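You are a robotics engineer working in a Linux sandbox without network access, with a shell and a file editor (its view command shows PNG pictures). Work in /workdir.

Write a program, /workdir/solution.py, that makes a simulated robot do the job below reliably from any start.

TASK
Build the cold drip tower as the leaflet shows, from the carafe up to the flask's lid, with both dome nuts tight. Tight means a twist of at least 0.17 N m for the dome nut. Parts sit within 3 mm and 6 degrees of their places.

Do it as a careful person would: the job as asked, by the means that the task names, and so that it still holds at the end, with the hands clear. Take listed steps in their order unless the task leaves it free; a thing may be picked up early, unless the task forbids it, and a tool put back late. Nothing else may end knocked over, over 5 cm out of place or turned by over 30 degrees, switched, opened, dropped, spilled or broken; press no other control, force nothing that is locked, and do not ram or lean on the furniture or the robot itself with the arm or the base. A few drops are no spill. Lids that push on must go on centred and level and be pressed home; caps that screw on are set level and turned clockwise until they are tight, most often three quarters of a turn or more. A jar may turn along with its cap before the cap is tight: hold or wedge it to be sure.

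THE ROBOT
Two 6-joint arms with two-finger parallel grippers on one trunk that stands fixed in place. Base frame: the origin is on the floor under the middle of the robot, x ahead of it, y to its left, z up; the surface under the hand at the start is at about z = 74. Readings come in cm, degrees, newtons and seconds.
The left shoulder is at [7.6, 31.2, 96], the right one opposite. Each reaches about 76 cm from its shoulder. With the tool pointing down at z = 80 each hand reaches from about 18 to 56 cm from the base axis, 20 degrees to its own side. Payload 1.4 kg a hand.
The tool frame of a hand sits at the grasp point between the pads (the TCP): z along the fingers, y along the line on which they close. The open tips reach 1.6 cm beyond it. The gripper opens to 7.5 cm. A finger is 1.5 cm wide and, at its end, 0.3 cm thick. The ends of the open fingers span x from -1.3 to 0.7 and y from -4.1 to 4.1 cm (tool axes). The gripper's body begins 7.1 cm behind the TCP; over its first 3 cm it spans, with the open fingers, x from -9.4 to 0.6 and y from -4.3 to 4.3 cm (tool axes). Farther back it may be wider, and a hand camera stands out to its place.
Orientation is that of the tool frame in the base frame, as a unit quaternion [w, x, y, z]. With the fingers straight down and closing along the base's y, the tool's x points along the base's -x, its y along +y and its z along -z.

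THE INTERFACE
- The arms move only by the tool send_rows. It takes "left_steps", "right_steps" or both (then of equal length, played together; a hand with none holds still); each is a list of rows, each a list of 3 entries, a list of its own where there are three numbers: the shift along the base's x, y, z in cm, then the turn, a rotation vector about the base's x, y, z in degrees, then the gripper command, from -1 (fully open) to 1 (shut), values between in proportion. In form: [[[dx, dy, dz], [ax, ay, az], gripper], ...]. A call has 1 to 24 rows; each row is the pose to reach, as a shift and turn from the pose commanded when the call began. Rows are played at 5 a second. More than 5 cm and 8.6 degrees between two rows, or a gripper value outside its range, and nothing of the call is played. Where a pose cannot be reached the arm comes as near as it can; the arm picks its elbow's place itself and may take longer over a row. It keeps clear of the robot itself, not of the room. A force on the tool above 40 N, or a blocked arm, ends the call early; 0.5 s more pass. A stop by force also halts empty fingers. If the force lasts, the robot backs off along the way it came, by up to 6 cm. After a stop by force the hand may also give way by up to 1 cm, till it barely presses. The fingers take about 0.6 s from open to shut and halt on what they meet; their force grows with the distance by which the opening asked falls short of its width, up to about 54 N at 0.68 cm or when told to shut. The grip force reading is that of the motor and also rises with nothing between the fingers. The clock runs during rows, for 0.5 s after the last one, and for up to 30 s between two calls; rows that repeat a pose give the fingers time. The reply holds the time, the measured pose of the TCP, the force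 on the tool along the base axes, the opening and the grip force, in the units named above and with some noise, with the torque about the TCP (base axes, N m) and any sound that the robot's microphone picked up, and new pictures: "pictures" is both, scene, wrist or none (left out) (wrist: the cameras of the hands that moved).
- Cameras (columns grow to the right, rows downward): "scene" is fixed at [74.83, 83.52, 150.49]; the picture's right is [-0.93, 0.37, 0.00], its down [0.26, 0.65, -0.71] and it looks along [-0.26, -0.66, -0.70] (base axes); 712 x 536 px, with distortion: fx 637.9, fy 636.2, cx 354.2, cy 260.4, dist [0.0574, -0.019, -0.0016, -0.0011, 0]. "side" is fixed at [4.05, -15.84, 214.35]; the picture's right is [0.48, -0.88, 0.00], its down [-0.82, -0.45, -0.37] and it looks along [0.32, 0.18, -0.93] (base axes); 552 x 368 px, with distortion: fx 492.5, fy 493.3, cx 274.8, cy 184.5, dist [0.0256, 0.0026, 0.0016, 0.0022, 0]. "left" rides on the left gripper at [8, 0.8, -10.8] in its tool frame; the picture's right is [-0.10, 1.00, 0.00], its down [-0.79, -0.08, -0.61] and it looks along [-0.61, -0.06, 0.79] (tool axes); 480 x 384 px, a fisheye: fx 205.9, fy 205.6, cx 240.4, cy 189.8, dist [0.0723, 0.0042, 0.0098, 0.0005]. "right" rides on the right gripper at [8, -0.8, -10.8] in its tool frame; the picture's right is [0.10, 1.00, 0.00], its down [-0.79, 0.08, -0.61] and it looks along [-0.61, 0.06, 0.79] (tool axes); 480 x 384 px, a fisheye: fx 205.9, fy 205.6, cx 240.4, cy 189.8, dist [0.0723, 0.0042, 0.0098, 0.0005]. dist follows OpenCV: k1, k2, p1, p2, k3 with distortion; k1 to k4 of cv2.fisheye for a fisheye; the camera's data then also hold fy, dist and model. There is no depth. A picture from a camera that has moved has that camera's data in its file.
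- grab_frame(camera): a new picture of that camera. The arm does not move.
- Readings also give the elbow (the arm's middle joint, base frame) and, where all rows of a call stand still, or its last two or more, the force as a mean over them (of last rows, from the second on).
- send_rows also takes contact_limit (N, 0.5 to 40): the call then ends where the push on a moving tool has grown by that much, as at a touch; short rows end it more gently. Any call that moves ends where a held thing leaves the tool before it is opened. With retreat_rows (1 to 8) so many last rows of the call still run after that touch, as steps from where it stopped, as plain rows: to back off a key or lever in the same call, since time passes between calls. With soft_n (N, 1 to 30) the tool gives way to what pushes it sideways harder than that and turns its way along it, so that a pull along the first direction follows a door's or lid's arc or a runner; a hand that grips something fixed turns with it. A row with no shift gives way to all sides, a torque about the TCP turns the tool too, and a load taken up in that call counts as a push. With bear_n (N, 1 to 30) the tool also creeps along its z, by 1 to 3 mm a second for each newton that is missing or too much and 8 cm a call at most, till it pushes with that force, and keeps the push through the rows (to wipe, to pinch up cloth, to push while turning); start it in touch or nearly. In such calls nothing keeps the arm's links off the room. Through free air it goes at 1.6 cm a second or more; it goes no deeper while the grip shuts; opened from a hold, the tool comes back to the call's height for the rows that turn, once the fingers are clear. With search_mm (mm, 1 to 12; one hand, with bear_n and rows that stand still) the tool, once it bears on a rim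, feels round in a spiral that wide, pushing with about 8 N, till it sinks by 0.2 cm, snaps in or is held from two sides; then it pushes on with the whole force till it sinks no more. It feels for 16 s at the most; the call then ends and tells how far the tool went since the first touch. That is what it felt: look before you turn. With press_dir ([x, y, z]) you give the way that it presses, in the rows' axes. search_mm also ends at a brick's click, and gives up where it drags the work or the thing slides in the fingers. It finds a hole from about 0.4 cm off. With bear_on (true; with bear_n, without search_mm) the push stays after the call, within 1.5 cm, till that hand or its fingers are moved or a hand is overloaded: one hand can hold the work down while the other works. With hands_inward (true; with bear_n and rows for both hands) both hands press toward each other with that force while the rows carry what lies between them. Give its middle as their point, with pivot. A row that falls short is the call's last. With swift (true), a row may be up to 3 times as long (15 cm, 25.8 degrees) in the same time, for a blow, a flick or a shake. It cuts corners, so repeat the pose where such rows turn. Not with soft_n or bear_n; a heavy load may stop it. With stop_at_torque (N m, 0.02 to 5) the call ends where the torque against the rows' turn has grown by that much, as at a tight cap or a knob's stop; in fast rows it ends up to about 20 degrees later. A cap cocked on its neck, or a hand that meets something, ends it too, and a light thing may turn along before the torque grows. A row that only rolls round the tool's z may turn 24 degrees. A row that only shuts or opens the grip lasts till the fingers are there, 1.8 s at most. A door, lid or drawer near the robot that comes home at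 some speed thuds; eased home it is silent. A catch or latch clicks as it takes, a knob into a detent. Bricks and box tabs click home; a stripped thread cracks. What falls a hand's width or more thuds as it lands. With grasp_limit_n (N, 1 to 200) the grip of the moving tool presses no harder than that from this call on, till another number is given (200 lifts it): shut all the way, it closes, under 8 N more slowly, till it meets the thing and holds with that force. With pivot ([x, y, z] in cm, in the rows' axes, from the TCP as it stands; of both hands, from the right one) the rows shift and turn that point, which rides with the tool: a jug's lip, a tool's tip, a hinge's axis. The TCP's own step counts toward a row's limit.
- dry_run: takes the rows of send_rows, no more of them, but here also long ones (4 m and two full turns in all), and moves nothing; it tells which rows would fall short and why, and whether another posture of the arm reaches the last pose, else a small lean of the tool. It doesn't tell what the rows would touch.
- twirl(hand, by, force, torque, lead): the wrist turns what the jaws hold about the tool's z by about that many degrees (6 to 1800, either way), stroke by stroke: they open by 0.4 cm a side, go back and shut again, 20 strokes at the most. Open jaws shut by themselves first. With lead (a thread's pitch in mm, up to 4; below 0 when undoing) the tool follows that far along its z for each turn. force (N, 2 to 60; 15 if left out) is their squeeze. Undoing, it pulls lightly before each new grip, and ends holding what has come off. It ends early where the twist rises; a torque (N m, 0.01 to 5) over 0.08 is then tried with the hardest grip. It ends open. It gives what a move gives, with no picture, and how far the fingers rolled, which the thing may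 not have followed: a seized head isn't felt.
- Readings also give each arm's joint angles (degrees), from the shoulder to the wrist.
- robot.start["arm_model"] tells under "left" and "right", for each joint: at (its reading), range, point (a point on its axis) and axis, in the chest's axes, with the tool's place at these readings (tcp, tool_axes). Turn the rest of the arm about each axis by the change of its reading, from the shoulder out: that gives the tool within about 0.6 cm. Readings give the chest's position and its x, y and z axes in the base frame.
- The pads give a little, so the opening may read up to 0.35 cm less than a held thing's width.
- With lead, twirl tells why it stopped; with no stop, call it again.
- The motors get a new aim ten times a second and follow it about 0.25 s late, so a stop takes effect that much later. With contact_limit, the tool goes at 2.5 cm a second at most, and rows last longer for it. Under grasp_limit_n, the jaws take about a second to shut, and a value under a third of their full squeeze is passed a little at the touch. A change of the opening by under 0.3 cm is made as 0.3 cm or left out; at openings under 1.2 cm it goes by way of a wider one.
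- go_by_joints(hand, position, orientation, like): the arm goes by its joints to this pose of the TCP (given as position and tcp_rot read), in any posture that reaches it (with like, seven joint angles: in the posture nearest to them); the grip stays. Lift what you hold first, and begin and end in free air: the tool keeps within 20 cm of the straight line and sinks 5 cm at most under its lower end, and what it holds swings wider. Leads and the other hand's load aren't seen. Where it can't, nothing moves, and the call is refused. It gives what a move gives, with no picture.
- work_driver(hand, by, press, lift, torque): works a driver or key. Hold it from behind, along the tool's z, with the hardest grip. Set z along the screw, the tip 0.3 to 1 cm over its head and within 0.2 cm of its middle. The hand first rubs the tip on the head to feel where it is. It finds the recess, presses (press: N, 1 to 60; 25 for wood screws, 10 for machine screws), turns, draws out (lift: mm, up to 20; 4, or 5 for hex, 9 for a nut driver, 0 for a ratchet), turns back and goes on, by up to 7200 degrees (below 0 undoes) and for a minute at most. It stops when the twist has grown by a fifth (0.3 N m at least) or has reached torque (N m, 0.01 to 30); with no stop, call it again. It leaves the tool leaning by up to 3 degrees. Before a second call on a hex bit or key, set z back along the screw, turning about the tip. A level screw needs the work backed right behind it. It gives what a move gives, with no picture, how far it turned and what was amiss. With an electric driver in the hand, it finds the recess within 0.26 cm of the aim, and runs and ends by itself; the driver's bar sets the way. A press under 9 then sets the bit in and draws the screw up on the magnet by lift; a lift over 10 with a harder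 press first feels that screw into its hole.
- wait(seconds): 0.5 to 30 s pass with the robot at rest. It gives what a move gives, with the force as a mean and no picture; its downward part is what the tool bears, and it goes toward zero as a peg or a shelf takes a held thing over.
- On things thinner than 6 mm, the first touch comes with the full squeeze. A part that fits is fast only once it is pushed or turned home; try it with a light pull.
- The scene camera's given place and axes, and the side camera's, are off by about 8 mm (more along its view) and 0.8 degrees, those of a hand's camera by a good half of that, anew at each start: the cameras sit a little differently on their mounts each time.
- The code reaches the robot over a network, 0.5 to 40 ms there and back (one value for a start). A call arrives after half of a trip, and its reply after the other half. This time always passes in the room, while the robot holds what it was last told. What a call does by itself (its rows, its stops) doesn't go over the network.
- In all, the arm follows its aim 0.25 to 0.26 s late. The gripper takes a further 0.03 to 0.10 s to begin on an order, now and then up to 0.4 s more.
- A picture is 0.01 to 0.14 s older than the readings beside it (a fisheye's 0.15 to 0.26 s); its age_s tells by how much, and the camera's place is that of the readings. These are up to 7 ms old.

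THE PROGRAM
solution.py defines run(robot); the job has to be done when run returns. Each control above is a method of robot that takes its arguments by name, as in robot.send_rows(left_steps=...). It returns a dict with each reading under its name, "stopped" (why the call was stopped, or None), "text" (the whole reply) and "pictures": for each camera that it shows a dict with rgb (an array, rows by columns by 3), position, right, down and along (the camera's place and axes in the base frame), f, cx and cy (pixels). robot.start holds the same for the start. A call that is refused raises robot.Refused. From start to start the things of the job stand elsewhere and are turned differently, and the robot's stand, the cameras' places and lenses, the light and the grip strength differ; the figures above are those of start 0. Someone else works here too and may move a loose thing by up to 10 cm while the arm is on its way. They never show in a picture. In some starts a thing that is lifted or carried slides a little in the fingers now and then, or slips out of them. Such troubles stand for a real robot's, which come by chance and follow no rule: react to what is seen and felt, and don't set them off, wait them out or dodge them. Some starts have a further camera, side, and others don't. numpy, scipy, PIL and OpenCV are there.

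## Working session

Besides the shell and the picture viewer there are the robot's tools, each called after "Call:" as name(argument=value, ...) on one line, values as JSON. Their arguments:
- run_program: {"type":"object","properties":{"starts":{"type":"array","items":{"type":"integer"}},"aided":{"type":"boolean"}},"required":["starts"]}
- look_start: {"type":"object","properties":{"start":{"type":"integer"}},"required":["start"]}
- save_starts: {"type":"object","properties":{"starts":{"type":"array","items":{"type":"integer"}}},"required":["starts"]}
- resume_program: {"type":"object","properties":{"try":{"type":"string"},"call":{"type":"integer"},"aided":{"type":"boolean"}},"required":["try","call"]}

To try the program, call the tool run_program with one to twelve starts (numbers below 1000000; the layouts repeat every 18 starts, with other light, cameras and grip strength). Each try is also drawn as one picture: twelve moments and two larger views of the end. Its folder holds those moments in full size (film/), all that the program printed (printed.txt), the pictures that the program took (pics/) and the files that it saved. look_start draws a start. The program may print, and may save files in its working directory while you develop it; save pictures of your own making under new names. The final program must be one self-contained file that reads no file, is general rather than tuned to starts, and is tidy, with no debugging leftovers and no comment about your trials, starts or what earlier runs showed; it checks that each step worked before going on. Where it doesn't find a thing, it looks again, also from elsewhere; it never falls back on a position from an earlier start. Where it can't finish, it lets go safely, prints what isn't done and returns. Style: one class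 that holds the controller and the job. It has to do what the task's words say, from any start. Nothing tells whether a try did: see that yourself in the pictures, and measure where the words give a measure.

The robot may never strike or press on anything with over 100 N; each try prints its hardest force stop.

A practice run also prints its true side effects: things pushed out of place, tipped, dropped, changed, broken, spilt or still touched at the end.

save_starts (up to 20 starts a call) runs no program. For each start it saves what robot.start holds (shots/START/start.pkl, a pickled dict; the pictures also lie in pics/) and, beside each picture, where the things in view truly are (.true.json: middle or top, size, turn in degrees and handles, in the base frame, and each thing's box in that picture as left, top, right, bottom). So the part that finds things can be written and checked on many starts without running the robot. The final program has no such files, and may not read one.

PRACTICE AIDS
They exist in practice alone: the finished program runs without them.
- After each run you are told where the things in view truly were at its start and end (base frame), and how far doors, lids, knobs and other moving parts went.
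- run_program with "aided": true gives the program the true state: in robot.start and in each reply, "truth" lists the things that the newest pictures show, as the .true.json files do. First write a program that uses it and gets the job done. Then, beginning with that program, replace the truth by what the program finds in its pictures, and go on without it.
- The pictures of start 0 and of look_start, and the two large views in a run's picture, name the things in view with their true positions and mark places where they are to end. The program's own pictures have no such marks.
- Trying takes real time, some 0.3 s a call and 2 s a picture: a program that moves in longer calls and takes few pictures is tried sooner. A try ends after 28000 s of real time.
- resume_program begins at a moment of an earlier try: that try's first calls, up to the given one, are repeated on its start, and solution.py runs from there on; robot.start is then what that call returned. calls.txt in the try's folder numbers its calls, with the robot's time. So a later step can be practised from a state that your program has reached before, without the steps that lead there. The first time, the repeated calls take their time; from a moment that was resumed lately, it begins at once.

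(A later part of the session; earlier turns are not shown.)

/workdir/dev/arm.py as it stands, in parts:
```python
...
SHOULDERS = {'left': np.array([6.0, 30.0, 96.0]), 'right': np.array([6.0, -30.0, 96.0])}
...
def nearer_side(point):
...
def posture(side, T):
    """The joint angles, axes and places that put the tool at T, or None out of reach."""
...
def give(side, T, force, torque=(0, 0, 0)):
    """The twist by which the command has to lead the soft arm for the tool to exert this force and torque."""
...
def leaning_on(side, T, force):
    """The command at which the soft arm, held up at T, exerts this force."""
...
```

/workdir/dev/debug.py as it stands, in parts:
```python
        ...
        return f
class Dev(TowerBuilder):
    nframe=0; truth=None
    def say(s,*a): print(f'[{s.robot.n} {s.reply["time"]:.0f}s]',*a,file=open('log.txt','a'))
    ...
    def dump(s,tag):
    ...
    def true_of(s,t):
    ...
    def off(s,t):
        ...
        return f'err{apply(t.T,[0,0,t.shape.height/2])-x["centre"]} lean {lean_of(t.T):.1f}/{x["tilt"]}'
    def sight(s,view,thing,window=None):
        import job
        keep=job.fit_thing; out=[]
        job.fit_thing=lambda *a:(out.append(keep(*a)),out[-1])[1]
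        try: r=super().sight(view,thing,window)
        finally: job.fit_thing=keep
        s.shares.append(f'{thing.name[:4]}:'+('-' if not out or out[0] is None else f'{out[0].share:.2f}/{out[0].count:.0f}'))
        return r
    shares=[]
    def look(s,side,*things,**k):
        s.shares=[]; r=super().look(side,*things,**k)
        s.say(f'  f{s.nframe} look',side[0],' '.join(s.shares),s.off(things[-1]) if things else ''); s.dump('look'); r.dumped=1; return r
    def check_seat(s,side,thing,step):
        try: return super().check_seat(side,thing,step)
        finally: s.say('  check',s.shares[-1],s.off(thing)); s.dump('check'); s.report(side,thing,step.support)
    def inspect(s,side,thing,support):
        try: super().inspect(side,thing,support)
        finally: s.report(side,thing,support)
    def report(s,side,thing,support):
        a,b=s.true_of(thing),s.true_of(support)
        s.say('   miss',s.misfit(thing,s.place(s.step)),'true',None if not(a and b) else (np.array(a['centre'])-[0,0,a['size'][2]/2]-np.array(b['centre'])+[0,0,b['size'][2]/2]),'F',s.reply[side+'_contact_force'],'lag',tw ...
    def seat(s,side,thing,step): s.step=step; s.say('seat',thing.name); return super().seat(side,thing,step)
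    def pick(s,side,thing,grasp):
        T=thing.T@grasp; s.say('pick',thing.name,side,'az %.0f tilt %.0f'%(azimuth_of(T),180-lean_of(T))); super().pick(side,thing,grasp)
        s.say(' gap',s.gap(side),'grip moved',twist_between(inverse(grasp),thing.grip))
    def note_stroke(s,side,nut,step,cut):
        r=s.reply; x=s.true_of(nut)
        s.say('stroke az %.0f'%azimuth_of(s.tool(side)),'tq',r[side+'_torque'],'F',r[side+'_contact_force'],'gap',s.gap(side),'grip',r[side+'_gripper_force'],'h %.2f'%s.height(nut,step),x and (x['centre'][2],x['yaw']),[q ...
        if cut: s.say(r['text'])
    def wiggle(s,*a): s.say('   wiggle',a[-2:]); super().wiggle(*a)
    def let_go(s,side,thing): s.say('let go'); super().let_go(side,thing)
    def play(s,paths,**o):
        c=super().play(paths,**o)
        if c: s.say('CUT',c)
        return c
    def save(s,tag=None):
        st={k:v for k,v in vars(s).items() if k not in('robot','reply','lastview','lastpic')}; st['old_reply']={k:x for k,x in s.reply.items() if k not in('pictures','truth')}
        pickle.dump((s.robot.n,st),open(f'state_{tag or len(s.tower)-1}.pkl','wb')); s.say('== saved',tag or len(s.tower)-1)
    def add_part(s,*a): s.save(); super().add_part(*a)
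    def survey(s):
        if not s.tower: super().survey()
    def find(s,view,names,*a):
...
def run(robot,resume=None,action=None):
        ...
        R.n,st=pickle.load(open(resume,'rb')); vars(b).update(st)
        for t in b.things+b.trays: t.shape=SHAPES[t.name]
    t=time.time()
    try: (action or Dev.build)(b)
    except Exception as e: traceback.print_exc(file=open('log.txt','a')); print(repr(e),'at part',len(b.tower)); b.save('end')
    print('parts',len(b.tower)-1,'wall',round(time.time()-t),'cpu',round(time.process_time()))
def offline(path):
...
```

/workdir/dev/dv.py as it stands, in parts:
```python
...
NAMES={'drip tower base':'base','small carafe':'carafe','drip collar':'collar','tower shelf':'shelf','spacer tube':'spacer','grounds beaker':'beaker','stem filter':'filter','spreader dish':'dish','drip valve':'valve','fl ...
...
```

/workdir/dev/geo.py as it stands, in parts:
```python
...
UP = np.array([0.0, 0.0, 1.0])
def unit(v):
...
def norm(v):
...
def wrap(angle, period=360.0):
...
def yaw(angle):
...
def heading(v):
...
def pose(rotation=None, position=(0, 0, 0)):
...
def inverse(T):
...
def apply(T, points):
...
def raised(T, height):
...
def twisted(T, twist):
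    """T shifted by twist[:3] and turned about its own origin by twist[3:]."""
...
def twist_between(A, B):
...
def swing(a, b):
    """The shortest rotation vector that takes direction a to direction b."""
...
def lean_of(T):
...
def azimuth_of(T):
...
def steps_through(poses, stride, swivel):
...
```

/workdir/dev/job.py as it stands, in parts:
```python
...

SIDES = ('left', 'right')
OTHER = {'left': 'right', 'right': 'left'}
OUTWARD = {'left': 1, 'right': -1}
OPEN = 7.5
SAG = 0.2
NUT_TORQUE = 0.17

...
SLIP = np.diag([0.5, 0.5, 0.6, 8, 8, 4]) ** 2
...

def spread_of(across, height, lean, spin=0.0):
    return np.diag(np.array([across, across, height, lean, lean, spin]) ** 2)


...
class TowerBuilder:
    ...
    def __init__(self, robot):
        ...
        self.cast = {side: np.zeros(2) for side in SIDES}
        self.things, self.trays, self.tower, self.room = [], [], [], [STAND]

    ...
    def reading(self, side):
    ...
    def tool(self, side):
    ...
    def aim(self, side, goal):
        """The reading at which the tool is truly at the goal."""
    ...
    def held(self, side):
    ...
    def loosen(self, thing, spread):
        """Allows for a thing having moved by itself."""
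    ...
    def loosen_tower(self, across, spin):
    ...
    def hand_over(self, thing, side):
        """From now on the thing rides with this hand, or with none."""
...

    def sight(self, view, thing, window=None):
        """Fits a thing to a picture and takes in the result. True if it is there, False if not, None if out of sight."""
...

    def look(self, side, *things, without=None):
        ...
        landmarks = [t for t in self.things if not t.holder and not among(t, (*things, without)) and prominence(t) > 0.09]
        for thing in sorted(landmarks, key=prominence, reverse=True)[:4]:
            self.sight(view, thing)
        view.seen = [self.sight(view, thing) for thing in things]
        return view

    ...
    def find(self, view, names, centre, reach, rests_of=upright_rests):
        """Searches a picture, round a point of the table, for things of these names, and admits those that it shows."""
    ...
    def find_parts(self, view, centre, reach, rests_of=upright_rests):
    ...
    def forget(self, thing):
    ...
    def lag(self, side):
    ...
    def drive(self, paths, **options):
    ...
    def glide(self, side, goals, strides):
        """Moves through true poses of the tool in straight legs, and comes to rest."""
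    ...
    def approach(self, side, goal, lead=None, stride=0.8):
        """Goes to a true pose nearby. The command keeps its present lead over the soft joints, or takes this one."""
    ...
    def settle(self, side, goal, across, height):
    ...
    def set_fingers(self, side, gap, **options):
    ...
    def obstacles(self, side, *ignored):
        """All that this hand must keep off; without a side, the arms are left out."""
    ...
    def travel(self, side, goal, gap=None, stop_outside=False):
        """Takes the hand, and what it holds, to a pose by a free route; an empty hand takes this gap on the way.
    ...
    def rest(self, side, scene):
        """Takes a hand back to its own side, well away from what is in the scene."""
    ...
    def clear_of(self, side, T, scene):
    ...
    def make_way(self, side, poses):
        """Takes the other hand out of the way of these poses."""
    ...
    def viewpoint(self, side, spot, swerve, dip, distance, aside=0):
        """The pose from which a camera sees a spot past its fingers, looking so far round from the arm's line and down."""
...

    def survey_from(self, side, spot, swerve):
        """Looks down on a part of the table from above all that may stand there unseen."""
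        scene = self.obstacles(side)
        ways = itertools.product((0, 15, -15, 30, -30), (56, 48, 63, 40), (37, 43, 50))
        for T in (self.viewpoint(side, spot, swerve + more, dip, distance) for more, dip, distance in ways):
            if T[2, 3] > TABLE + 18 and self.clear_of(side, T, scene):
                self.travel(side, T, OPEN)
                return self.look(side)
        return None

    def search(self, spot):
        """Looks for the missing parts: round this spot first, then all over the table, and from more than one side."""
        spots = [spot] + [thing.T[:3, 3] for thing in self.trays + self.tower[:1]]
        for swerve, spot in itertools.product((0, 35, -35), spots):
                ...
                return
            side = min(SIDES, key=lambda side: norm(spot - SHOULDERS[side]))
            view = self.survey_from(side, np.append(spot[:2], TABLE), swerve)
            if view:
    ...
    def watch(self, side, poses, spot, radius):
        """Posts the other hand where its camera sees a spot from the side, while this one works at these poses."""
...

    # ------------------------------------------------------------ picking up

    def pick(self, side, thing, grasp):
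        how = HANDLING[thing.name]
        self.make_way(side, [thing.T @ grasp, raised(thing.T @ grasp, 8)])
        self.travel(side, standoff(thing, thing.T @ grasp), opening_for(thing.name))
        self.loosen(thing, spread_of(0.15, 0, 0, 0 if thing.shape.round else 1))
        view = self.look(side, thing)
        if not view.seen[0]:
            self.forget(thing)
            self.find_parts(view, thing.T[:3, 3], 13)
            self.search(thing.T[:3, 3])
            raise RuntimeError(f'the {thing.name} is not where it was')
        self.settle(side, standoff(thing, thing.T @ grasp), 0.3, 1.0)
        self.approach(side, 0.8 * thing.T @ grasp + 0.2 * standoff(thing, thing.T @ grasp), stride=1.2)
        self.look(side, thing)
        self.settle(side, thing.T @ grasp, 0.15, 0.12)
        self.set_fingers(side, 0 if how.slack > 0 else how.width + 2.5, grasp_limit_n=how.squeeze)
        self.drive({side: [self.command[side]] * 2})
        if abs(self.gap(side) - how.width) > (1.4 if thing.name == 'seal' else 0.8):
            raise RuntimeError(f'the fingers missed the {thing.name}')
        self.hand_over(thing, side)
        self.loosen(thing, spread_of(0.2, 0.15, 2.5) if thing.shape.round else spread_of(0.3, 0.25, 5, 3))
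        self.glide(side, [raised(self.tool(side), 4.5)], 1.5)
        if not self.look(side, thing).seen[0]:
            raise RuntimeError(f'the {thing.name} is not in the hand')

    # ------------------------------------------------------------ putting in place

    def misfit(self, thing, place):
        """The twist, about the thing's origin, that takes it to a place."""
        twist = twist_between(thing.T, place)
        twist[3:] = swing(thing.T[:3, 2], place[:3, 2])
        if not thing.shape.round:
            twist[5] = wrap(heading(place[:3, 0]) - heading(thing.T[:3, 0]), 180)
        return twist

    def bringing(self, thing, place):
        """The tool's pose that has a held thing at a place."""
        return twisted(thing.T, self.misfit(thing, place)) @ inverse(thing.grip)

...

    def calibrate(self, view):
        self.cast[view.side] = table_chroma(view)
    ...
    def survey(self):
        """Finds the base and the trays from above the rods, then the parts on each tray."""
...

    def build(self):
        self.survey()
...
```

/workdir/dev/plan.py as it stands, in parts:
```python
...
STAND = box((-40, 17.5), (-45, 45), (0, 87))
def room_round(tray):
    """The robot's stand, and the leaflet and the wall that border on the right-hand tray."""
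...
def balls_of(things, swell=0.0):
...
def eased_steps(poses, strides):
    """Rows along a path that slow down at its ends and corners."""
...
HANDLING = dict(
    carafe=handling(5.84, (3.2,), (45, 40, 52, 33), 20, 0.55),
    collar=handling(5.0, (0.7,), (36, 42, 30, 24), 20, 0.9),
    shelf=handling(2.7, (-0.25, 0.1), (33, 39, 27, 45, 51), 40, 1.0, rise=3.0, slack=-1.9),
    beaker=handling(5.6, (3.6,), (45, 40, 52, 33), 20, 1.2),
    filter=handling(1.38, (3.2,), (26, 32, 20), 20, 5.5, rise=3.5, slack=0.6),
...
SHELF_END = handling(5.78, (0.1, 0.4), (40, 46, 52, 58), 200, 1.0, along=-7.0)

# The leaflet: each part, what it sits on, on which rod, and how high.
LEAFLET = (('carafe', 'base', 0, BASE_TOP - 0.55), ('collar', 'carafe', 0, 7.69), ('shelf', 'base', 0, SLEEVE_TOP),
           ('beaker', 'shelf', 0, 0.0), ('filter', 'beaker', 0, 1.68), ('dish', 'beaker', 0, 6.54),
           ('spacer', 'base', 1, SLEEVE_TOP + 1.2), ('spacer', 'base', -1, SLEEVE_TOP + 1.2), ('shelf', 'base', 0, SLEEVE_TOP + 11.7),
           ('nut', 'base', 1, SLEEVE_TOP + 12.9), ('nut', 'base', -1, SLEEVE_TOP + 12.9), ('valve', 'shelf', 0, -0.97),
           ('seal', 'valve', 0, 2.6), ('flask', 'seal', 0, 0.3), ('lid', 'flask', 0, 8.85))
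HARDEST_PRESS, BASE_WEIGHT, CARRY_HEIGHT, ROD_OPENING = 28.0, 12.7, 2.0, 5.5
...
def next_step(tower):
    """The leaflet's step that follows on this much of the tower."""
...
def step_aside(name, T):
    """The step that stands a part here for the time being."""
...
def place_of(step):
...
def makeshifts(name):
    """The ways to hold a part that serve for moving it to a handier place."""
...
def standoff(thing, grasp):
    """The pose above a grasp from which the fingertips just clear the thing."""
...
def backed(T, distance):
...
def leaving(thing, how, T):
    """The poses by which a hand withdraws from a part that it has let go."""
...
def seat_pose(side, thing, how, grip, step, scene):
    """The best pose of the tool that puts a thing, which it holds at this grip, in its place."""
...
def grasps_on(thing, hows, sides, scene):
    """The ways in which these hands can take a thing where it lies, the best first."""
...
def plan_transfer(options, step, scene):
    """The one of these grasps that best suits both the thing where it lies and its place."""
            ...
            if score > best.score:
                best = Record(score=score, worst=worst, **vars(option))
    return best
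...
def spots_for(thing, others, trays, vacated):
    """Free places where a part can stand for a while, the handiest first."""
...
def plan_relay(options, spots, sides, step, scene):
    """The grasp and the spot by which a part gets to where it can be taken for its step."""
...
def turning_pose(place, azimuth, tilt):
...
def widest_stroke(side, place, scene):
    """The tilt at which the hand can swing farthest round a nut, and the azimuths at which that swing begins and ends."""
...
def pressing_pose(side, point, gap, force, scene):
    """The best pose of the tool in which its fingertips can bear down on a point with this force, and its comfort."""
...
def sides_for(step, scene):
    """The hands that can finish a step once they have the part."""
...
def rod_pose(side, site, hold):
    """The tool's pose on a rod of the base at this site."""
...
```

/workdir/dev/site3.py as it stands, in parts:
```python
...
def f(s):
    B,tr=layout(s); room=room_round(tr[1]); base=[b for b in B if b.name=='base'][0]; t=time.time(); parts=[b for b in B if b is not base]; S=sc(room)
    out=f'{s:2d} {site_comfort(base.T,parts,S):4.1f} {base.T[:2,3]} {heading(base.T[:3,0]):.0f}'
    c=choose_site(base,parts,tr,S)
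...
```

```bash
cd /workdir/dev && python3 - <<'EOF'
s=open('job.py').read()
s=s.replace("""SIDES = ('left', 'right')
OTHER = {'left': 'right', 'right': 'left'}
OUTWARD = {'left': 1, 'right': -1}
OPEN = 7.5
SAG = 0.2
""","SAG = 0.2\n")
a=s.index("# The leaflet: each part"); b=s.index("def spread_of")
s=s[:a].rstrip()+"\n\n\n"+s[b:]
s=s.replace("self.things, self.trays, self.tower, self.room = [], [], [], [STAND]","self.things, self.trays, self.tower, self.vacated, self.room = [], [], [], [], [STAND]")
# landmarks that have gone
s=s.replace("""        for thing in sorted(landmarks, key=prominence, reverse=True)[:4]:
            self.sight(view, thing)
""","""        for thing in sorted(landmarks, key=prominence, reverse=True)[:4]:
            seen = self.sight(view, thing)
            thing.doubted = thing.doubted if seen is None else not seen
""")
a=s.index("    # ------------------------------------------------------------ picking up"); b=s.index("    def calibrate")
s=s[:a]+'''    # ------------------------------------------------------------ picking up

    def pick(self, plan):
        side, thing, how, grasp = plan.side, plan.thing, plan.how, plan.grasp
        self.make_way(side, [thing.T @ grasp, raised(thing.T @ grasp, 8)])
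        self.travel(side, standoff(thing, thing.T @ grasp), how.opened)
        self.loosen(thing, spread_of(0.15, 0, 0, 0 if thing.shape.round else 1))
        thing.doubted = True
        if not self.look(side, thing).seen[0]:
            raise RuntimeError(f'the {thing.name} is not where it was')
        self.settle(side, standoff(thing, thing.T @ grasp), 0.3, 1.0)
        self.approach(side, 0.8 * thing.T @ grasp + 0.2 * standoff(thing, thing.T @ grasp), stride=1.2)
        if self.look(side, thing).seen[0] is False:
            raise RuntimeError(f'the {thing.name} has moved')
        self.settle(side, thing.T @ grasp, 0.15, 0.12)
        self.set_fingers(side, how.width + 2.5 if how.inside else 0, grasp_limit_n=how.squeeze)
        self.drive({side: [self.command[side]] * 2})
        thing.how, thing.width, home = how, self.gap(side), thing.T
        if abs(thing.width - how.width) > (1.4 if thing.name == 'seal' else 0.8):
            self.set_fingers(side, how.opened)
            raise RuntimeError(f'the fingers missed the {thing.name}')
        self.hand_over(thing, side)
        self.loosen(thing, spread_of(0.2, 0.15, 2.5) if thing.shape.round else spread_of(0.3, 0.25, 5, 3))
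        self.glide(side, [raised(self.tool(side), 4.5)], 1.5)
        if not self.look(side, thing).seen[0] or not self.holding(side):
            self.glide(side, [raised(self.tool(side), -4.3)], 1.5)
            self.let_go(side, thing)
            raise RuntimeError(f'the {thing.name} is not in the hand as it should be')
        thing.doubted = False
        if home[2, 3] < TABLE + 2 and lean_of(home) < 12:
            self.vacated.append((thing.name, home))

    def holding(self, side):
        """Whether the fingers still stand as they did on what they took."""
        thing = self.held(side)
        return abs(self.gap(side) - thing.width) < (1.0 if thing.name == 'seal' or thing.how.inside else 0.6)

    def fetch(self, step):
        """Gets the part for a step into a hand that can finish the step, and gives it."""
        for _ in range(4):
            thing = self.held('left') or self.held('right')
            spare = [thing] if thing else [other for other in self.things if other.name == step.name and not among(other, self.tower)]
            scenes = [self.obstacles(None, other) for other in spare]
            sides = sides_for(step, scenes[0])
            if thing:
                options = [Record(thing=thing, how=thing.how, side=thing.holder, grasp=inverse(thing.grip), picking=3.0, dislike=0.0)]
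                plans = [plan_transfer(options * (thing.holder in sides and thing.how is HANDLING[step.name]), step, scenes[0])]
            else:
                plans = [plan_transfer(grasps_on(other, [HANDLING[step.name]], sides, scene), step, scene)
                         for other, scene in zip(spare, scenes)]
            plan = max(plans, key=lambda plan: plan.score)
            for other, scene in zip(spare, scenes):
                if plan.worst < (0.2 if thing else 0.7):
                    spots = spots_for(other, [t for t in self.things if t is not other], self.trays, self.vacated)
                    relay = plan_relay(options if thing else grasps_on(other, makeshifts(step.name), SIDES, scene), spots, sides, step, scene)
                    plan = relay if relay.worst > plan.worst + 0.15 else plan
            if plan.worst <= 0:
                break
            if not thing:
                self.pick(plan)
            if not plan.aside:
                return plan.thing
            self.stand(plan.thing, plan.aside)
        raise RuntimeError(f'no hand can take the {step.name} to its place')

    def stand(self, thing, step):
        """Stands a held part on a free spot."""
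        side = thing.holder
        score, T = seat_pose(side, thing, thing.how, thing.grip, step, self.obstacles(None, thing))
        if score < 0:
            raise RuntimeError(f'the {thing.name} cannot be stood aside')
        self.make_way(side, [T, raised(T, 8)])
        self.travel(side, raised(T, 3.5))
        for height in (1.0, 0.4, -0.15):
            self.look(side, thing)
            self.approach(side, self.above(thing, step, height), stride=0.5)
        self.let_go(side, thing)
        self.loosen(thing, spread_of(0.2, 0.15, 3, 0 if thing.shape.round else 2))
        thing.doubted = not self.look(side, thing).seen[0]

    # ------------------------------------------------------------ putting in place

    def misfit(self, thing, place):
        """The twist, about the thing's origin, that takes it to a place."""
        twist = twist_between(thing.T, place)
        twist[3:] = swing(thing.T[:3, 2], place[:3, 2])
        if not thing.shape.round:
            twist[5] = wrap(heading(place[:3, 0]) - heading(thing.T[:3, 0]), 180)
        return twist

    def height(self, thing, step):
        return thing.T[2, 3] - place_of(step)[2, 3]

    def above(self, thing, step, height):
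        """The tool's pose that has a held thing so high over its place."""
        return twisted(thing.T, self.misfit(thing, raised(place_of(step), height))) @ inverse(thing.grip)

    def inspect(self, side, thing, support):
        """Looks at a thing and its support with both cameras."""
        if thing.holder and not self.holding(side):
            raise RuntimeError(f'the {thing.name} has left the fingers')
        seen = list(zip(*(self.look(camera, support, thing).seen for camera in (side, OTHER[side]))))
        for one, results in zip((support, thing), seen):
            if False in results and True not in results:
                one.doubted = True
                raise RuntimeError(f'the {one.name} is not to be seen where it should be')

    def seat(self, side, thing, step):
        score, T = seat_pose(side, thing, thing.how, thing.grip, step, self.obstacles(None, thing))
        if score < 0:
            raise RuntimeError(f'the {thing.name} cannot be brought to its place')
        self.watch(side, [raised(T, step.entry), raised(T, step.entry + 3), T] + leaving(thing, thing.how, T),
                   place_of(step)[:3, 3] + step.entry * UP, thing.shape.radius if thing.shape.round else 7)
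        self.travel(side, raised(T, step.entry + 2), stop_outside=True)
        self.loosen(thing, spread_of(0.15, 0.15, 2, 0 if thing.shape.round else 1.5))
        self.inspect(side, thing, step.support)
        for attempt in range(3):
            self.line_up(side, thing, step)
            lead = self.lag(side)
            if self.sink(side, thing, step, lead):
                if thing.how.press:
                    self.press(side, self.tool(side), thing.how.press, lead)
                return self.approach(side, self.tool(side), lead)
        raise RuntimeError(f'the {thing.name} does not go in')

    def line_up(self, side, thing, step):
        """Comes down on the mouth of the seat in short legs, each of which makes up for what the cameras show."""
        if self.height(thing, step) < step.entry + 0.5:
            self.glide(side, [raised(self.tool(side), step.entry + 2 - self.height(thing, step))], 1.5)
        self.glide(side, [self.above(thing, step, step.entry + height) for height in (2.2, 1.5)], 2.2)
        self.inspect(side, thing, step.support)
        for height in (0.7, 0.5, 0.4, 0.35):
            self.approach(side, self.above(thing, step, step.entry + height))
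            self.inspect(side, thing, step.support)
            miss = self.misfit(thing, place_of(step))
            if norm(miss[:2]) < 0.1 and norm(miss[3:]) < 1.5 and -miss[2] < step.entry + 0.9:
                break

    def sink(self, side, thing, step, lead):
        """Lets a thing down into its seat. False if it sticks on the way."""
        height, stalls = self.height(thing, step), 0
        while stalls < 3:
            if stalls:
                self.wiggle(side, self.above(thing, step, height), lead, 1.5 + 1.5 * stalls, 0.1 + 0.15 * stalls)
            else:
                goal = max(step.entry - 0.7 if height > step.entry - 0.3 else height - 4, step.short - 0.7, -0.3)
                self.approach(side, self.above(thing, step, goal), lead, 0.5)
            self.loosen(thing, spread_of(0.08, 0.1, 1.5))
            self.inspect(side, thing, step.support)
            before, height = height, self.height(thing, step)
            if height < step.short + 0.15 or stalls and height < step.short + np.clip(0.4 * (step.entry - step.short), 0.25, 0.6):
                return True
            stalls = 0 if before - height > 0.3 else stalls + 1
        return False

    def press(self, side, T, force, lead):
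        """Bears down at a true pose with this force, or with what the joints' range allows, and eases off again."""
        ramp = [twisted(leaning_on(side, self.aim(side, T), -newtons * UP), lead * [1, 1, 0, 1, 1, 1])
                for newtons in np.linspace(0, force, 2 + int(force / 2))]
        ramp = list(itertools.takewhile(lambda A: posture(side, A) and posture(side, A).margin > 1, ramp))
        self.drive({side: steps_through([self.command[side]] + ramp + ramp[-1:] * 3 + ramp[::-2], 2.0, 4)})

    def press_home(self, side, seal, step):
        """Presses the seal home with the fingertips: first across its middle, then on the side that stays high."""
        force = 13.0
        for _ in range(8):
            before, slope = self.height(seal, step), (step.support.T[:3, 2] - seal.T[:3, 2]) * [1, 1, 0]
            lean = np.degrees(norm(slope))
            if before < 0.2 and lean < 3.5:
                return
            offset, gap = (1.7 * unit(slope), 0.0) if lean > 4 or lean > 2 and before < 0.6 else (np.zeros(3), 3.0)
            point = apply(seal.T, seal.shape.height * UP + offset @ seal.T[:3, :3])
            comfort, T = pressing_pose(side, point, gap, force, self.obstacles(None, seal))
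            if comfort < 0:
                break
            self.watch(side, [T, raised(T, 3), leaning_on(side, T, -force * UP)], point, seal.shape.radius)
            self.travel(side, raised(T, 1.5), gap)
            self.inspect(side, seal, step.support)
            self.settle(side, raised(T, 0.5), 0.12, 0.3)
            lead = self.lag(side)
            self.press(side, raised(T, -before / 2), force, lead)
            self.approach(side, raised(T, 2.0), lead)
            seal.T = twisted(seal.T, self.misfit(seal, place_of(step)) / 2)
            self.loosen(seal, spread_of(0.1, 0.1 + before / 2, 5))
            self.inspect(side, seal, step.support)
            force = min(force + (2 if before - self.height(seal, step) > 0.5 else 5), HARDEST_PRESS)
        raise RuntimeError('the seal does not go home')

    def swing_round(self, side, nut, step, tilt, azimuth, push, **options):
        """Swings the hand round a nut to this azimuth, bearing down with this force, once the fingers have opened or shut."""
        place, begin = raised(place_of(step), self.height(nut, step)), azimuth_of(self.tool(side))
        goals = [turning_pose(place, a, tilt) for a in np.linspace(begin, azimuth, 2 + int(abs(azimuth - begin) / 19))[1:]]
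        rows = [twisted(self.aim(side, raised(T, SAG)), give(side, T, -push * UP)) for T in goals]
        self.drive({side: [self.command[side]] + rows + rows[-1:]}, swift=True, **options)

    def screw(self, side, nut, step):
        """Turns a nut down stroke by stroke, until it takes more than the twist that is asked for."""
        stroke = widest_stroke(side, place_of(step), self.obstacles(None, nut))
        self.make_way(side, [turning_pose(place_of(step), a, stroke.tilt) for a in np.linspace(stroke.first, stroke.last, 7)])
        tilt, twists, idle = 180 - lean_of(self.tool(side)), [], []
        for _ in range(3600 // max(stroke.span, 60)):
            begin, low = azimuth_of(self.tool(side)), self.height(nut, step) < 0.25
            self.fingers[side] = 1.0
            for azimuth in np.linspace(begin, stroke.last, 2 + int(low * abs(begin - stroke.last) / 38))[1:]:
                self.swing_round(side, nut, step, tilt, azimuth, 1.5, grasp_limit_n=200 if low else nut.how.squeeze)
                (twists if low else idle).append(self.reply[side + '_torque'][2])
                self.note_stroke(side, nut, step, None)
                if np.median(([0] * 3 + twists)[-3:]) - np.median(idle or [0.05]) > NUT_TORQUE + 0.05:
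                    return
            self.hand_over(nut, None)
            self.fingers[side], tilt = 1 - 2 * nut.how.opened / OPEN, stroke.tilt
            self.swing_round(side, nut, step, tilt, stroke.first, 0)
            self.loosen(nut, spread_of(0.03, 0.06, 0.5))
            if self.look(side, step.support, nut).seen[1] is False:
                nut.doubted = True
                raise RuntimeError('the nut has come off its rod')
            self.settle(side, turning_pose(raised(place_of(step), self.height(nut, step)), stroke.first, tilt), 0.2, 0.2)
        raise RuntimeError('the nut does not get tight')

    def let_go(self, side, thing):
        self.hand_over(thing, None)
        self.set_fingers(side, thing.how.released)
        self.glide(side, leaving(thing, thing.how, self.tool(side)), 2.0)

    def check_seat(self, side, thing, step):
        """Looks at a thing that has been let go, to see that it is over its place."""
        thing.T = twisted(thing.T, self.misfit(thing, raised(place_of(step), step.short * (thing.name == 'seal'))) / 2)
        window = spread_of(0.12, 0.15 + abs(self.height(thing, step)) / 2, 1.5, 0 if thing.shape.round else 1)
        self.loosen(thing, window)
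        seen = [self.sight(self.look(camera, step.support, without=thing), thing, window) for camera in (side, OTHER[side])]
        miss = self.misfit(thing, place_of(step))
        thing.doubted = True not in seen and not within(thing, step.support)
        if thing.doubted or norm(miss[:2]) > 0.4 or norm(miss[3:]) > (12 if thing.name == 'seal' else 5):
            raise RuntimeError(f'the {thing.name} does not sit in its place')

    def in_seat(self, step):
        """The part that stands in the seat of this step, if one does."""
        for thing in self.things:
            miss = self.misfit(thing, place_of(step))
            if thing.name == step.name and not thing.holder and norm(miss[:2]) < 0.4 and abs(miss[2]) < step.short + 0.4:
                return thing if norm(miss[3:]) < (15 if thing.name == 'seal' else 5) else None
        return None

    def add_part(self, step):
        """Does one step of the leaflet, or what is left of it."""
        thing = self.in_seat(step)
        if thing is None:
            thing = self.fetch(step)
            side = thing.holder
            self.seat(side, thing, step)
        else:
            side = min(sides_for(step, self.obstacles(None, thing)), key=lambda side: norm(self.tool(side)[:3, 3] - thing.T[:3, 3]))
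        if thing.name == 'nut':
            if not thing.holder:
                self.reach_nut(side, thing, step)
            self.screw(side, thing, step)
        if thing.holder or thing.name == 'nut':
            self.let_go(side, thing)
            self.check_seat(side, thing, step)
        if thing.name == 'seal':
            self.press_home(side, thing, step)
        if self.height(thing, step) > 0.3:
            raise RuntimeError(f'the {thing.name} is not down in its place')
        self.tower.append(thing)

    def reach_nut(self, side, nut, step):
        """Brings the open fingers round a nut that sits on its rod."""
        stroke = widest_stroke(side, place_of(step), self.obstacles(None, nut))
        T = turning_pose(nut.T, stroke.first, stroke.tilt)
        nut.how = HANDLING['nut']
        self.make_way(side, [T, raised(T, 4)])
        self.travel(side, raised(T, 3.5), nut.how.opened)
        self.look(side, step.support, nut)
        self.settle(side, turning_pose(nut.T, stroke.first, stroke.tilt), 0.2, 0.2)

    # ------------------------------------------------------------ setting things right

    def find_again(self, thing):
        """Looks for a thing that may have moved: where it was, then round there, then all over the table."""
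        side, spot = nearer_side(thing.T[:3, 3]), thing.T[:3, 3]
        window = spread_of(0.8, 0.8, 10, 5) if spot[2] > TABLE + 1 else spread_of(0.8, 0.2, 4, 5)
        self.loosen(thing, window)
        view = self.survey_from(side, spot, 0, without=thing)
        if view and self.sight(view, thing, window):
            thing.doubted = False
            return
        self.forget(thing)
        self.search(spot, view)

    def find_tower(self):
        """Finds the base anew, and takes what is built on it along."""
        base = self.tower[0]
        for swerve, side in itertools.product((0, 30, -30), SIDES):
            view = self.survey_from(side, base.T[:3, 3], swerve, height=32)
            loose = [thing for thing in self.things if not among(thing, self.tower)]
            self.things = list(loose)
            if view:
                self.find(view, ['base'], base.T[:3, 3], 15)
            found, self.things = self.things[len(loose):], loose + self.tower
            if found:
                motion = twisted(base.T, self.misfit(base, found[0].T)) @ inverse(base.T)
                for thing in self.tower:
                    thing.T, thing.doubted = motion @ thing.T, False
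                self.loosen_tower(0.4, 1.5)
                self.sight(view, base)
                return
        raise RuntimeError('cannot find the base')

    def recover(self):
        """Lets go of what is not properly held, and finds again what has left its known place."""
        for side in SIDES:
            thing = self.held(side)
            if thing and not self.holding(side):
                self.hand_over(thing, None)
                thing.doubted = True
            elif thing and thing.doubted:
                self.loosen(thing, SLIP)
                thing.doubted = not self.look(side, thing).seen[0]
        if self.tower[0].doubted:
            self.find_tower()
        for thing in [thing for thing in self.things if thing.doubted and not thing.holder and not among(thing, self.tower)]:
            self.find_again(thing)
        self.search(self.tower[0].T[:3, 3])

    def persist(self, task, *arguments):
        """Does a task; after each trouble it takes stock and goes at it again."""
        for attempt in range(7):
            try:
                self.recover()
                return task(*arguments)
            except (RuntimeError, self.robot.Refused) as trouble:
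                self.note(trouble)
                last = trouble
        raise RuntimeError(last)

    def note(self, trouble):
        print('Trying again:', trouble)

    # ------------------------------------------------------------ bringing the base within reach

    def move_base(self):
        """Carries the base by its rods to where the hands can reach all of the tower, if they cannot where it stands."""
        base = self.tower[0]
        choice = choose_site(base, [thing for thing in self.things if thing is not base], self.trays, self.scene)
        if choice is None:
            return
        site, holds = choice
        self.make_way('left', [backed(rod_pose('left', base.T, holds['left']), distance) for distance in (0, 5)])
        for side in SIDES:
            self.travel(side, backed(rod_pose(side, base.T, holds[side]), 4), ROD_OPENING)
        for distance, side in itertools.product((1.0, 0.0), SIDES):
            if self.look(side, base).seen[0] is False:
                base.doubted = True
                raise RuntimeError('the base is not where it was')
            self.settle(side, backed(rod_pose(side, base.T, holds[side]), distance), 0.2, 0.5)
        try:
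            self.set_both_fingers(0, grasp_limit_n=200)
            if not all(0.3 < self.gap(side) < 1.9 for side in SIDES):
                raise RuntimeError('the fingers missed the rods')
            self.carry(base, site, holds)
        finally:
            base.doubted = True
            self.set_both_fingers(ROD_OPENING)
            self.drive({side: eased_steps([T, raised(backed(T, 4), 1)], 2.0) for side, T in self.command.items()})

    def set_both_fingers(self, gap, **options):
        self.fingers = dict.fromkeys(SIDES, 1 - 2 * gap / OPEN)
        self.drive({side: [self.command[side]] * 3 for side in SIDES}, **options)

    def carry(self, base, site, holds):
        """Takes up the base's weight with both hands, carries it low over the table and sets it down."""
        leads = {side: self.lag(side) for side in SIDES}

        def move(stages):
            self.drive({side: [twisted(leaning_on(side, self.aim(side, rod_pose(side, T, holds[side])), share * BASE_WEIGHT / 2 * UP), leads[side])
                               for T, share in stages] for side in SIDES})
            base.T = stages[-1][0]
            self.note_carry(holds)

        lifting = [(0, 0.3), (0, 0.7), (0.1, 1), (0.4, 1), (0.7, 1), (1, 1), (1, 1)]
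        move([(raised(base.T, height * CARRY_HEIGHT), share) for height, share in lifting])
        twist = twist_between(base.T, raised(site, CARRY_HEIGHT))
        move([(twisted(base.T, twist * t * t * (3 - 2 * t)), 1) for t in np.linspace(0, 1, 10 + int(norm(twist[:3]) + norm(twist[3:]) / 4))])
        move([(raised(site, height * CARRY_HEIGHT), share) for height, share in lifting[::-1] + [(0, 0), (0, 0)]])

    # ------------------------------------------------------------ the whole job

'''+s[b:]
s=s.replace('''    def survey_from(self, side, spot, swerve):
        """Looks down on a part of the table from above all that may stand there unseen."""
        scene = self.obstacles(side)
        ways = itertools.product((0, 15, -15, 30, -30), (56, 48, 63, 40), (37, 43, 50))
        for T in (self.viewpoint(side, spot, swerve + more, dip, distance) for more, dip, distance in ways):
            if T[2, 3] > TABLE + 18 and self.clear_of(side, T, scene):
                self.travel(side, T, OPEN)
                return self.look(side)
        return None

    def search(self, spot):
        """Looks for the missing parts: round this spot first, then all over the table, and from more than one side."""
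        spots =''','''    def survey_from(self, side, spot, swerve, height=18, without=None):
        """Looks down on a part of the table from above all that may stand there unseen."""
        side = OTHER[side] if self.held(side) else side
        scene = self.obstacles(None)
        ways = itertools.product((0, 15, -15, 30, -30), (56, 48, 63, 40), (37, 43, 50, 57))
        for T in (self.viewpoint(side, spot, swerve + more, dip, distance) for more, dip, distance in ways):
            if T[2, 3] > TABLE + height and self.clear_of(side, T, scene):
                self.make_way(side, [T])
                self.travel(side, T, OPEN)
                return self.look(side, without=without)
        return None

    def search(self, spot, view=None):
        """Looks for the missing parts: round this spot first, then all over the table, and from more than one side."""
        if view:
            self.find_parts(view, spot, 16)
        spots =''')
s=s.replace("""            side = min(SIDES, key=lambda side: norm(spot - SHOULDERS[side]))
            view = self.survey_from(side, np.append(spot[:2], TABLE), swerve)""","""            view = self.survey_from(nearer_side(spot), np.append(spot[:2], TABLE), swerve)""")
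a=s.index("    def build(self):")
s=s[:a]+'''    def withdraw(self):
        """Stands down whatever is still held, and takes both hands well away from the tower."""
        for side in SIDES:
            try:
                thing = self.held(side)
                if thing and self.holding(side):
                    scene = self.obstacles(None, thing)
                    spots = spots_for(thing, [other for other in self.things if other is not thing], self.trays, self.vacated)
                    steps = [step_aside(thing.name, spot) for spot in spots[:30]]
                    for step in sorted(steps, key=lambda step: -seat_pose(side, thing, thing.how, thing.grip, step, scene)[0])[:1]:
                        self.stand(thing, step)
                self.rest(side, self.obstacles(side))
            except (RuntimeError, self.robot.Refused) as trouble:
                print(f'The {side} hand stays where it is:', trouble)

    def build(self):
        try:
            self.survey()
            if len(self.tower) == 1:
                self.persist(self.move_base)
            while len(self.tower) <= len(LEAFLET):
                self.persist(self.add_part, next_step(self.tower))
            print('The tower is built.')
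        except (RuntimeError, self.robot.Refused) as trouble:
            print(f'Stopped: {trouble}. Not done:', ', '.join(name for name, *_ in LEAFLET[max(len(self.tower) - 1, 0):]))
        self.withdraw()
'''
open('job.py','w').write(s)
p=open('plan.py').read()
p=p.replace("best = Record(score=score, worst=worst, **vars(option))","best = Record(score=score, worst=worst, aside=None, **vars(option))")
open('plan.py','w').write(p)
d=open('debug.py').read()
a=d.index("    def sight("); b=d.index("    def save(")
d=d[:a]+'''    def sight(s,view,thing,window=None):
        import job
        keep=job.fit_thing; out=[]
        job.fit_thing=lambda *a:(out.append(keep(*a)),out[-1])[1]
        try: r=super().sight(view,thing,window)
        finally: job.fit_thing=keep
        s.shares.append(f'{thing.name[:4]}{"*"*bool(thing.holder)}:'+('-' if not out or out[0] is None else f'{out[0].share:.2f}/{out[0].tint:.1f}/{out[0].count:.0f}')+{True:'',False:'!',None:'?'}[r])
        return r
    shares=[]
    def look(s,side,*things,**k):
        s.shares=[]; r=super().look(side,*things,**k)
        s.say(f'  f{s.nframe} look',side[0],' '.join(s.shares),s.off(things[-1]) if things else ''); s.dump('look'); r.dumped=1; s.moved(); return r
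    def moved(s):
        known=vars(s).setdefault('seen_at',[])
        for x in s.truth or []:
            n=dv.NAMES.get(x['name']); c=[t for t in s.things if t.name==n]
            if c and not any(t.holder for t in c) and min(norm(apply(t.T,[0,0,t.shape.height/2])-x['centre']) for t in c)>2 and (n,x['centre']) not in known:
                known.append((n,x['centre'])); s.say('TRUTH elsewhere',n,x['centre'],'tilt',x['tilt'],'yaw',x['yaw'])
    def check_seat(s,side,thing,step):
        s.step=step
        try: return super().check_seat(side,thing,step)
        finally: s.say('  check',s.shares[-1],s.off(thing)); s.dump('check'); s.report(side,thing,step.support)
    def inspect(s,side,thing,support):
        try: super().inspect(side,thing,support)
        finally: s.report(side,thing,support)
    def report(s,side,thing,support):
        a,b=s.true_of(thing),s.true_of(support)
        s.say('   miss',s.misfit(thing,place_of(s.step)),'true',None if not(a and b) else (np.array(a['centre'])-[0,0,a['size'][2]/2]-np.array(b['centre'])+[0,0,b['size'][2]/2]-s.step.support.T[:3,:3]@s.step.offset),a and a['tilt'],'F',s.reply[side+'_contact_force'],'lag',twist_between(s.reading(side),s.command[side])[:3],'gap',s.gap(side))
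    def seat(s,side,thing,step): s.say('seat',thing.name); return super().seat(side,thing,step)
    def stand(s,thing,step): s.say('STAND',thing.name,step.support.T[:3,3]); return super().stand(thing,step)
    def pick(s,plan):
        thing=plan.thing; T=thing.T@plan.grasp; s.say('pick',thing.name,plan.side,'az %.0f tilt %.0f worst %.1f'%(azimuth_of(T),180-lean_of(T),plan.worst),thing.T[:3,3]); super().pick(plan)
        s.say(' gap',s.gap(plan.side),'grip moved',twist_between(inverse(plan.grasp),thing.grip))
    def note_stroke(s,side,nut,step,cut):
        r=s.reply; x=s.true_of(nut)
        s.say('     stroke az %.0f'%azimuth_of(s.tool(side)),'tq',r[side+'_torque'],'F',r[side+'_contact_force'],'gap',s.gap(side),'grip',r[side+'_gripper_force'],'h %.2f'%s.height(nut,step),x and (x['centre'][2],x['yaw']))
    def note_carry(s,holds):
        if s.aided: s.truth=s.robot.grab_frame(camera='scene').get('truth')
        x=s.true_of(s.tower[0]); s.say(' carry',s.tower[0].T[:3,3],'%.0f'%heading(s.tower[0].T[:3,0]),x and (x['centre'],x['yaw'],x['tilt'],x['foot_top_z'][0]),*[(twist_between(s.tool(h),rod_pose(h,s.tower[0].T,holds[h])),s.reply[h+'_contact_force']) for h in SIDES])
    def note(s,trouble):
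        s.say('TROUBLE',repr(trouble),' < '.join(f'{f.name}:{f.lineno}' for f in traceback.extract_tb(trouble.__traceback__)[::-1] if 'debug' not in f.filename))
        s.ntrouble=getattr(s,'ntrouble',0)+1; s.save(f't{s.ntrouble}')
    def press(s,side,T,force,lead): s.say('  press',force,'tilt %.0f'%(180-lean_of(T)),s.gap(side)); super().press(side,T,force,lead)
    def screw(s,*a):
        if s.skip_nuts: s.say('screw skipped'); a[2].offset[2]+=.65; return
        super().screw(*a); s.say('tight')
    skip_nuts=False
    def wiggle(s,*a): s.say('   wiggle',a[-2:]); super().wiggle(*a)
    def let_go(s,side,thing): s.say('let go'); super().let_go(side,thing)
    def find_again(s,thing): s.say('FIND AGAIN',thing.name,thing.T[:3,3]); super().find_again(thing)
    def find_tower(s): s.say('FIND TOWER'); super().find_tower(); s.say(s.off(s.tower[0]))
    def take(s,reply):
        super().take(reply)
        for k,v in reply.items():
            if k not in KNOWN and not k.startswith(('left_','right_')): s.say('REPLY',k,v)
    def play(s,paths,**o):
        c=super().play(paths,**o)
        if c: s.say('CUT',c)
        return c
'''+d[b:]
d=d.replace("class Dev(","KNOWN={'time','stopped','text','pictures','truth','chest position','chest axes'}\nclass Dev(")
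d=d.replace("    def add_part(s,*a): s.save(); super().add_part(*a)","""    def add_part(s,step): s.step=step; super().add_part(step); s.save()
    def move_base(s): super().move_base(); s.save()""")
d=d.replace("        if not s.tower: super().survey()","        if not s.tower: super().survey(); s.save('survey')")
d=d.replace("    t=time.time()\n    try:","    t=time.time(); b.aided='truth' in robot.start\n    try:")
d=d.replace("    print('parts'","""    if b.aided:
        T=robot.grab_frame(camera='scene').get('truth'); json.dump(T,open('final.json','w'))
    print('parts'""")
d=d.replace("        for t in b.things+b.trays: t.shape=SHAPES[t.name]\n    t=","""        for t in b.things+b.trays:
            t.shape=SHAPES[t.name]; t.doubted=getattr(t,'doubted',False)
            if hasattr(t,'how') and t.how.tilts==HANDLING[t.name].tilts: t.how=HANDLING[t.name]
    t=""")
open('debug.py','w').write(d)
EOF
grep -n "shelf" plan.py | head -20; cat > t7.py <<'EOF'
from site3 import *
B,tr=layout(13); S=sc(room_round(tr[1])); base=[b for b in B if b.name=='base'][0]; base.T=pose(yaw(90),[44,12,74])
for b in sorted([b for b in B if b.name=='shelf'],key=lambda b:b.T[0,3]):
    scene=S(balls_of([o for o in B if o is not b])); print(b.T[:3,3],heading(b.T[:3,0]),b.tilt)
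    O=grasps_on(b,makeshifts('shelf'),SIDES,scene)
    for o in O[:8]: print('  ',o.side,o.how is SHELF_END,'%.0f %.0f %.1f'%(180-lean_of(o.grasp),azimuth_of(b.T@o.grasp),o.picking))
    sp=spots_for(b,[o for o in B if o is not b],tr,[]); print(len(sp),[(T[:2,3],round(heading(T[:3,0]))) for T in sp[:10]])
EOF
python3 t7.py
```

```text
163:    shelf=handling(2.7, (-0.25, 0.1), (33, 39, 27, 45, 51), 40, 1.0, rise=3.0, slack=-1.9),
176:LEAFLET = (('carafe', 'base', 0, BASE_TOP - 0.55), ('collar', 'carafe', 0, 7.69), ('shelf', 'base', 0, SLEEVE_TOP),
177:           ('beaker', 'shelf', 0, 0.0), ('filter', 'beaker', 0, 1.68), ('dish', 'beaker', 0, 6.54),
178:           ('spacer', 'base', 1, SLEEVE_TOP + 1.2), ('spacer', 'base', -1, SLEEVE_TOP + 1.2), ('shelf', 'base', 0, SLEEVE_TOP + 11.7),
179:           ('nut', 'base', 1, SLEEVE_TOP + 12.9), ('nut', 'base', -1, SLEEVE_TOP + 12.9), ('valve', 'shelf', 0, -0.97),
205:    return [Record(**{**vars(HANDLING[name]), 'tilts': (36, 27, 45, 18, 9, 0, -6, -12, 54, 63, 72)})] + [SHELF_END] * (name == 'shelf')
220:    axis = thing.T[:3, 2] if thing.name == 'shelf' else UP
302:    spots = [home for name, home in vacated if name not in ('valve', 'flask') and (name == 'shelf') == (thing.name == 'shelf')]
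[ 56.2 -22.4  75.5] -109.0 3
   right False 36 94 2.1
   right False 36 86 1.9
   right False 27 -49 2.1
   right False 27 -42 2.1
   right False 27 -34 2.1
   right False 27 -26 2.1
   right False 27 94 2.1
   right False 27 101 2.0
29 [(array([59., 12.]), 90), (array([59., 15.]), 90), (array([59.,  9.]), 90), (array([56.,  9.]), 90), (array([56., 12.]), 90), (array([56., 15.]), 90), (array([62., 15.]), 90), (array([62., 12.]), 60), (array([62., 12.]), 90), (array([62., 15.]), 60)]
[70.3 -3.1 75.1] 64.0 6
   right True 52 64 0.3
   right True 52 64 0.4
   right False 54 19 0.1
   right False 54 26 0.1
   right False 54 12 0.1
   right False 54 34 0.1
34 [(array([59.,  9.]), 90), (array([59., 12.]), 90), (array([59., 15.]), 90), (array([62.,  9.]), 90), (array([62., 12.]), 90), (array([56.,  9.]), 90), (array([56., 12.]), 90), (array([56., 15.]), 90), (array([62., 15.]), 90), (array([62., 12.]), 120)]
```

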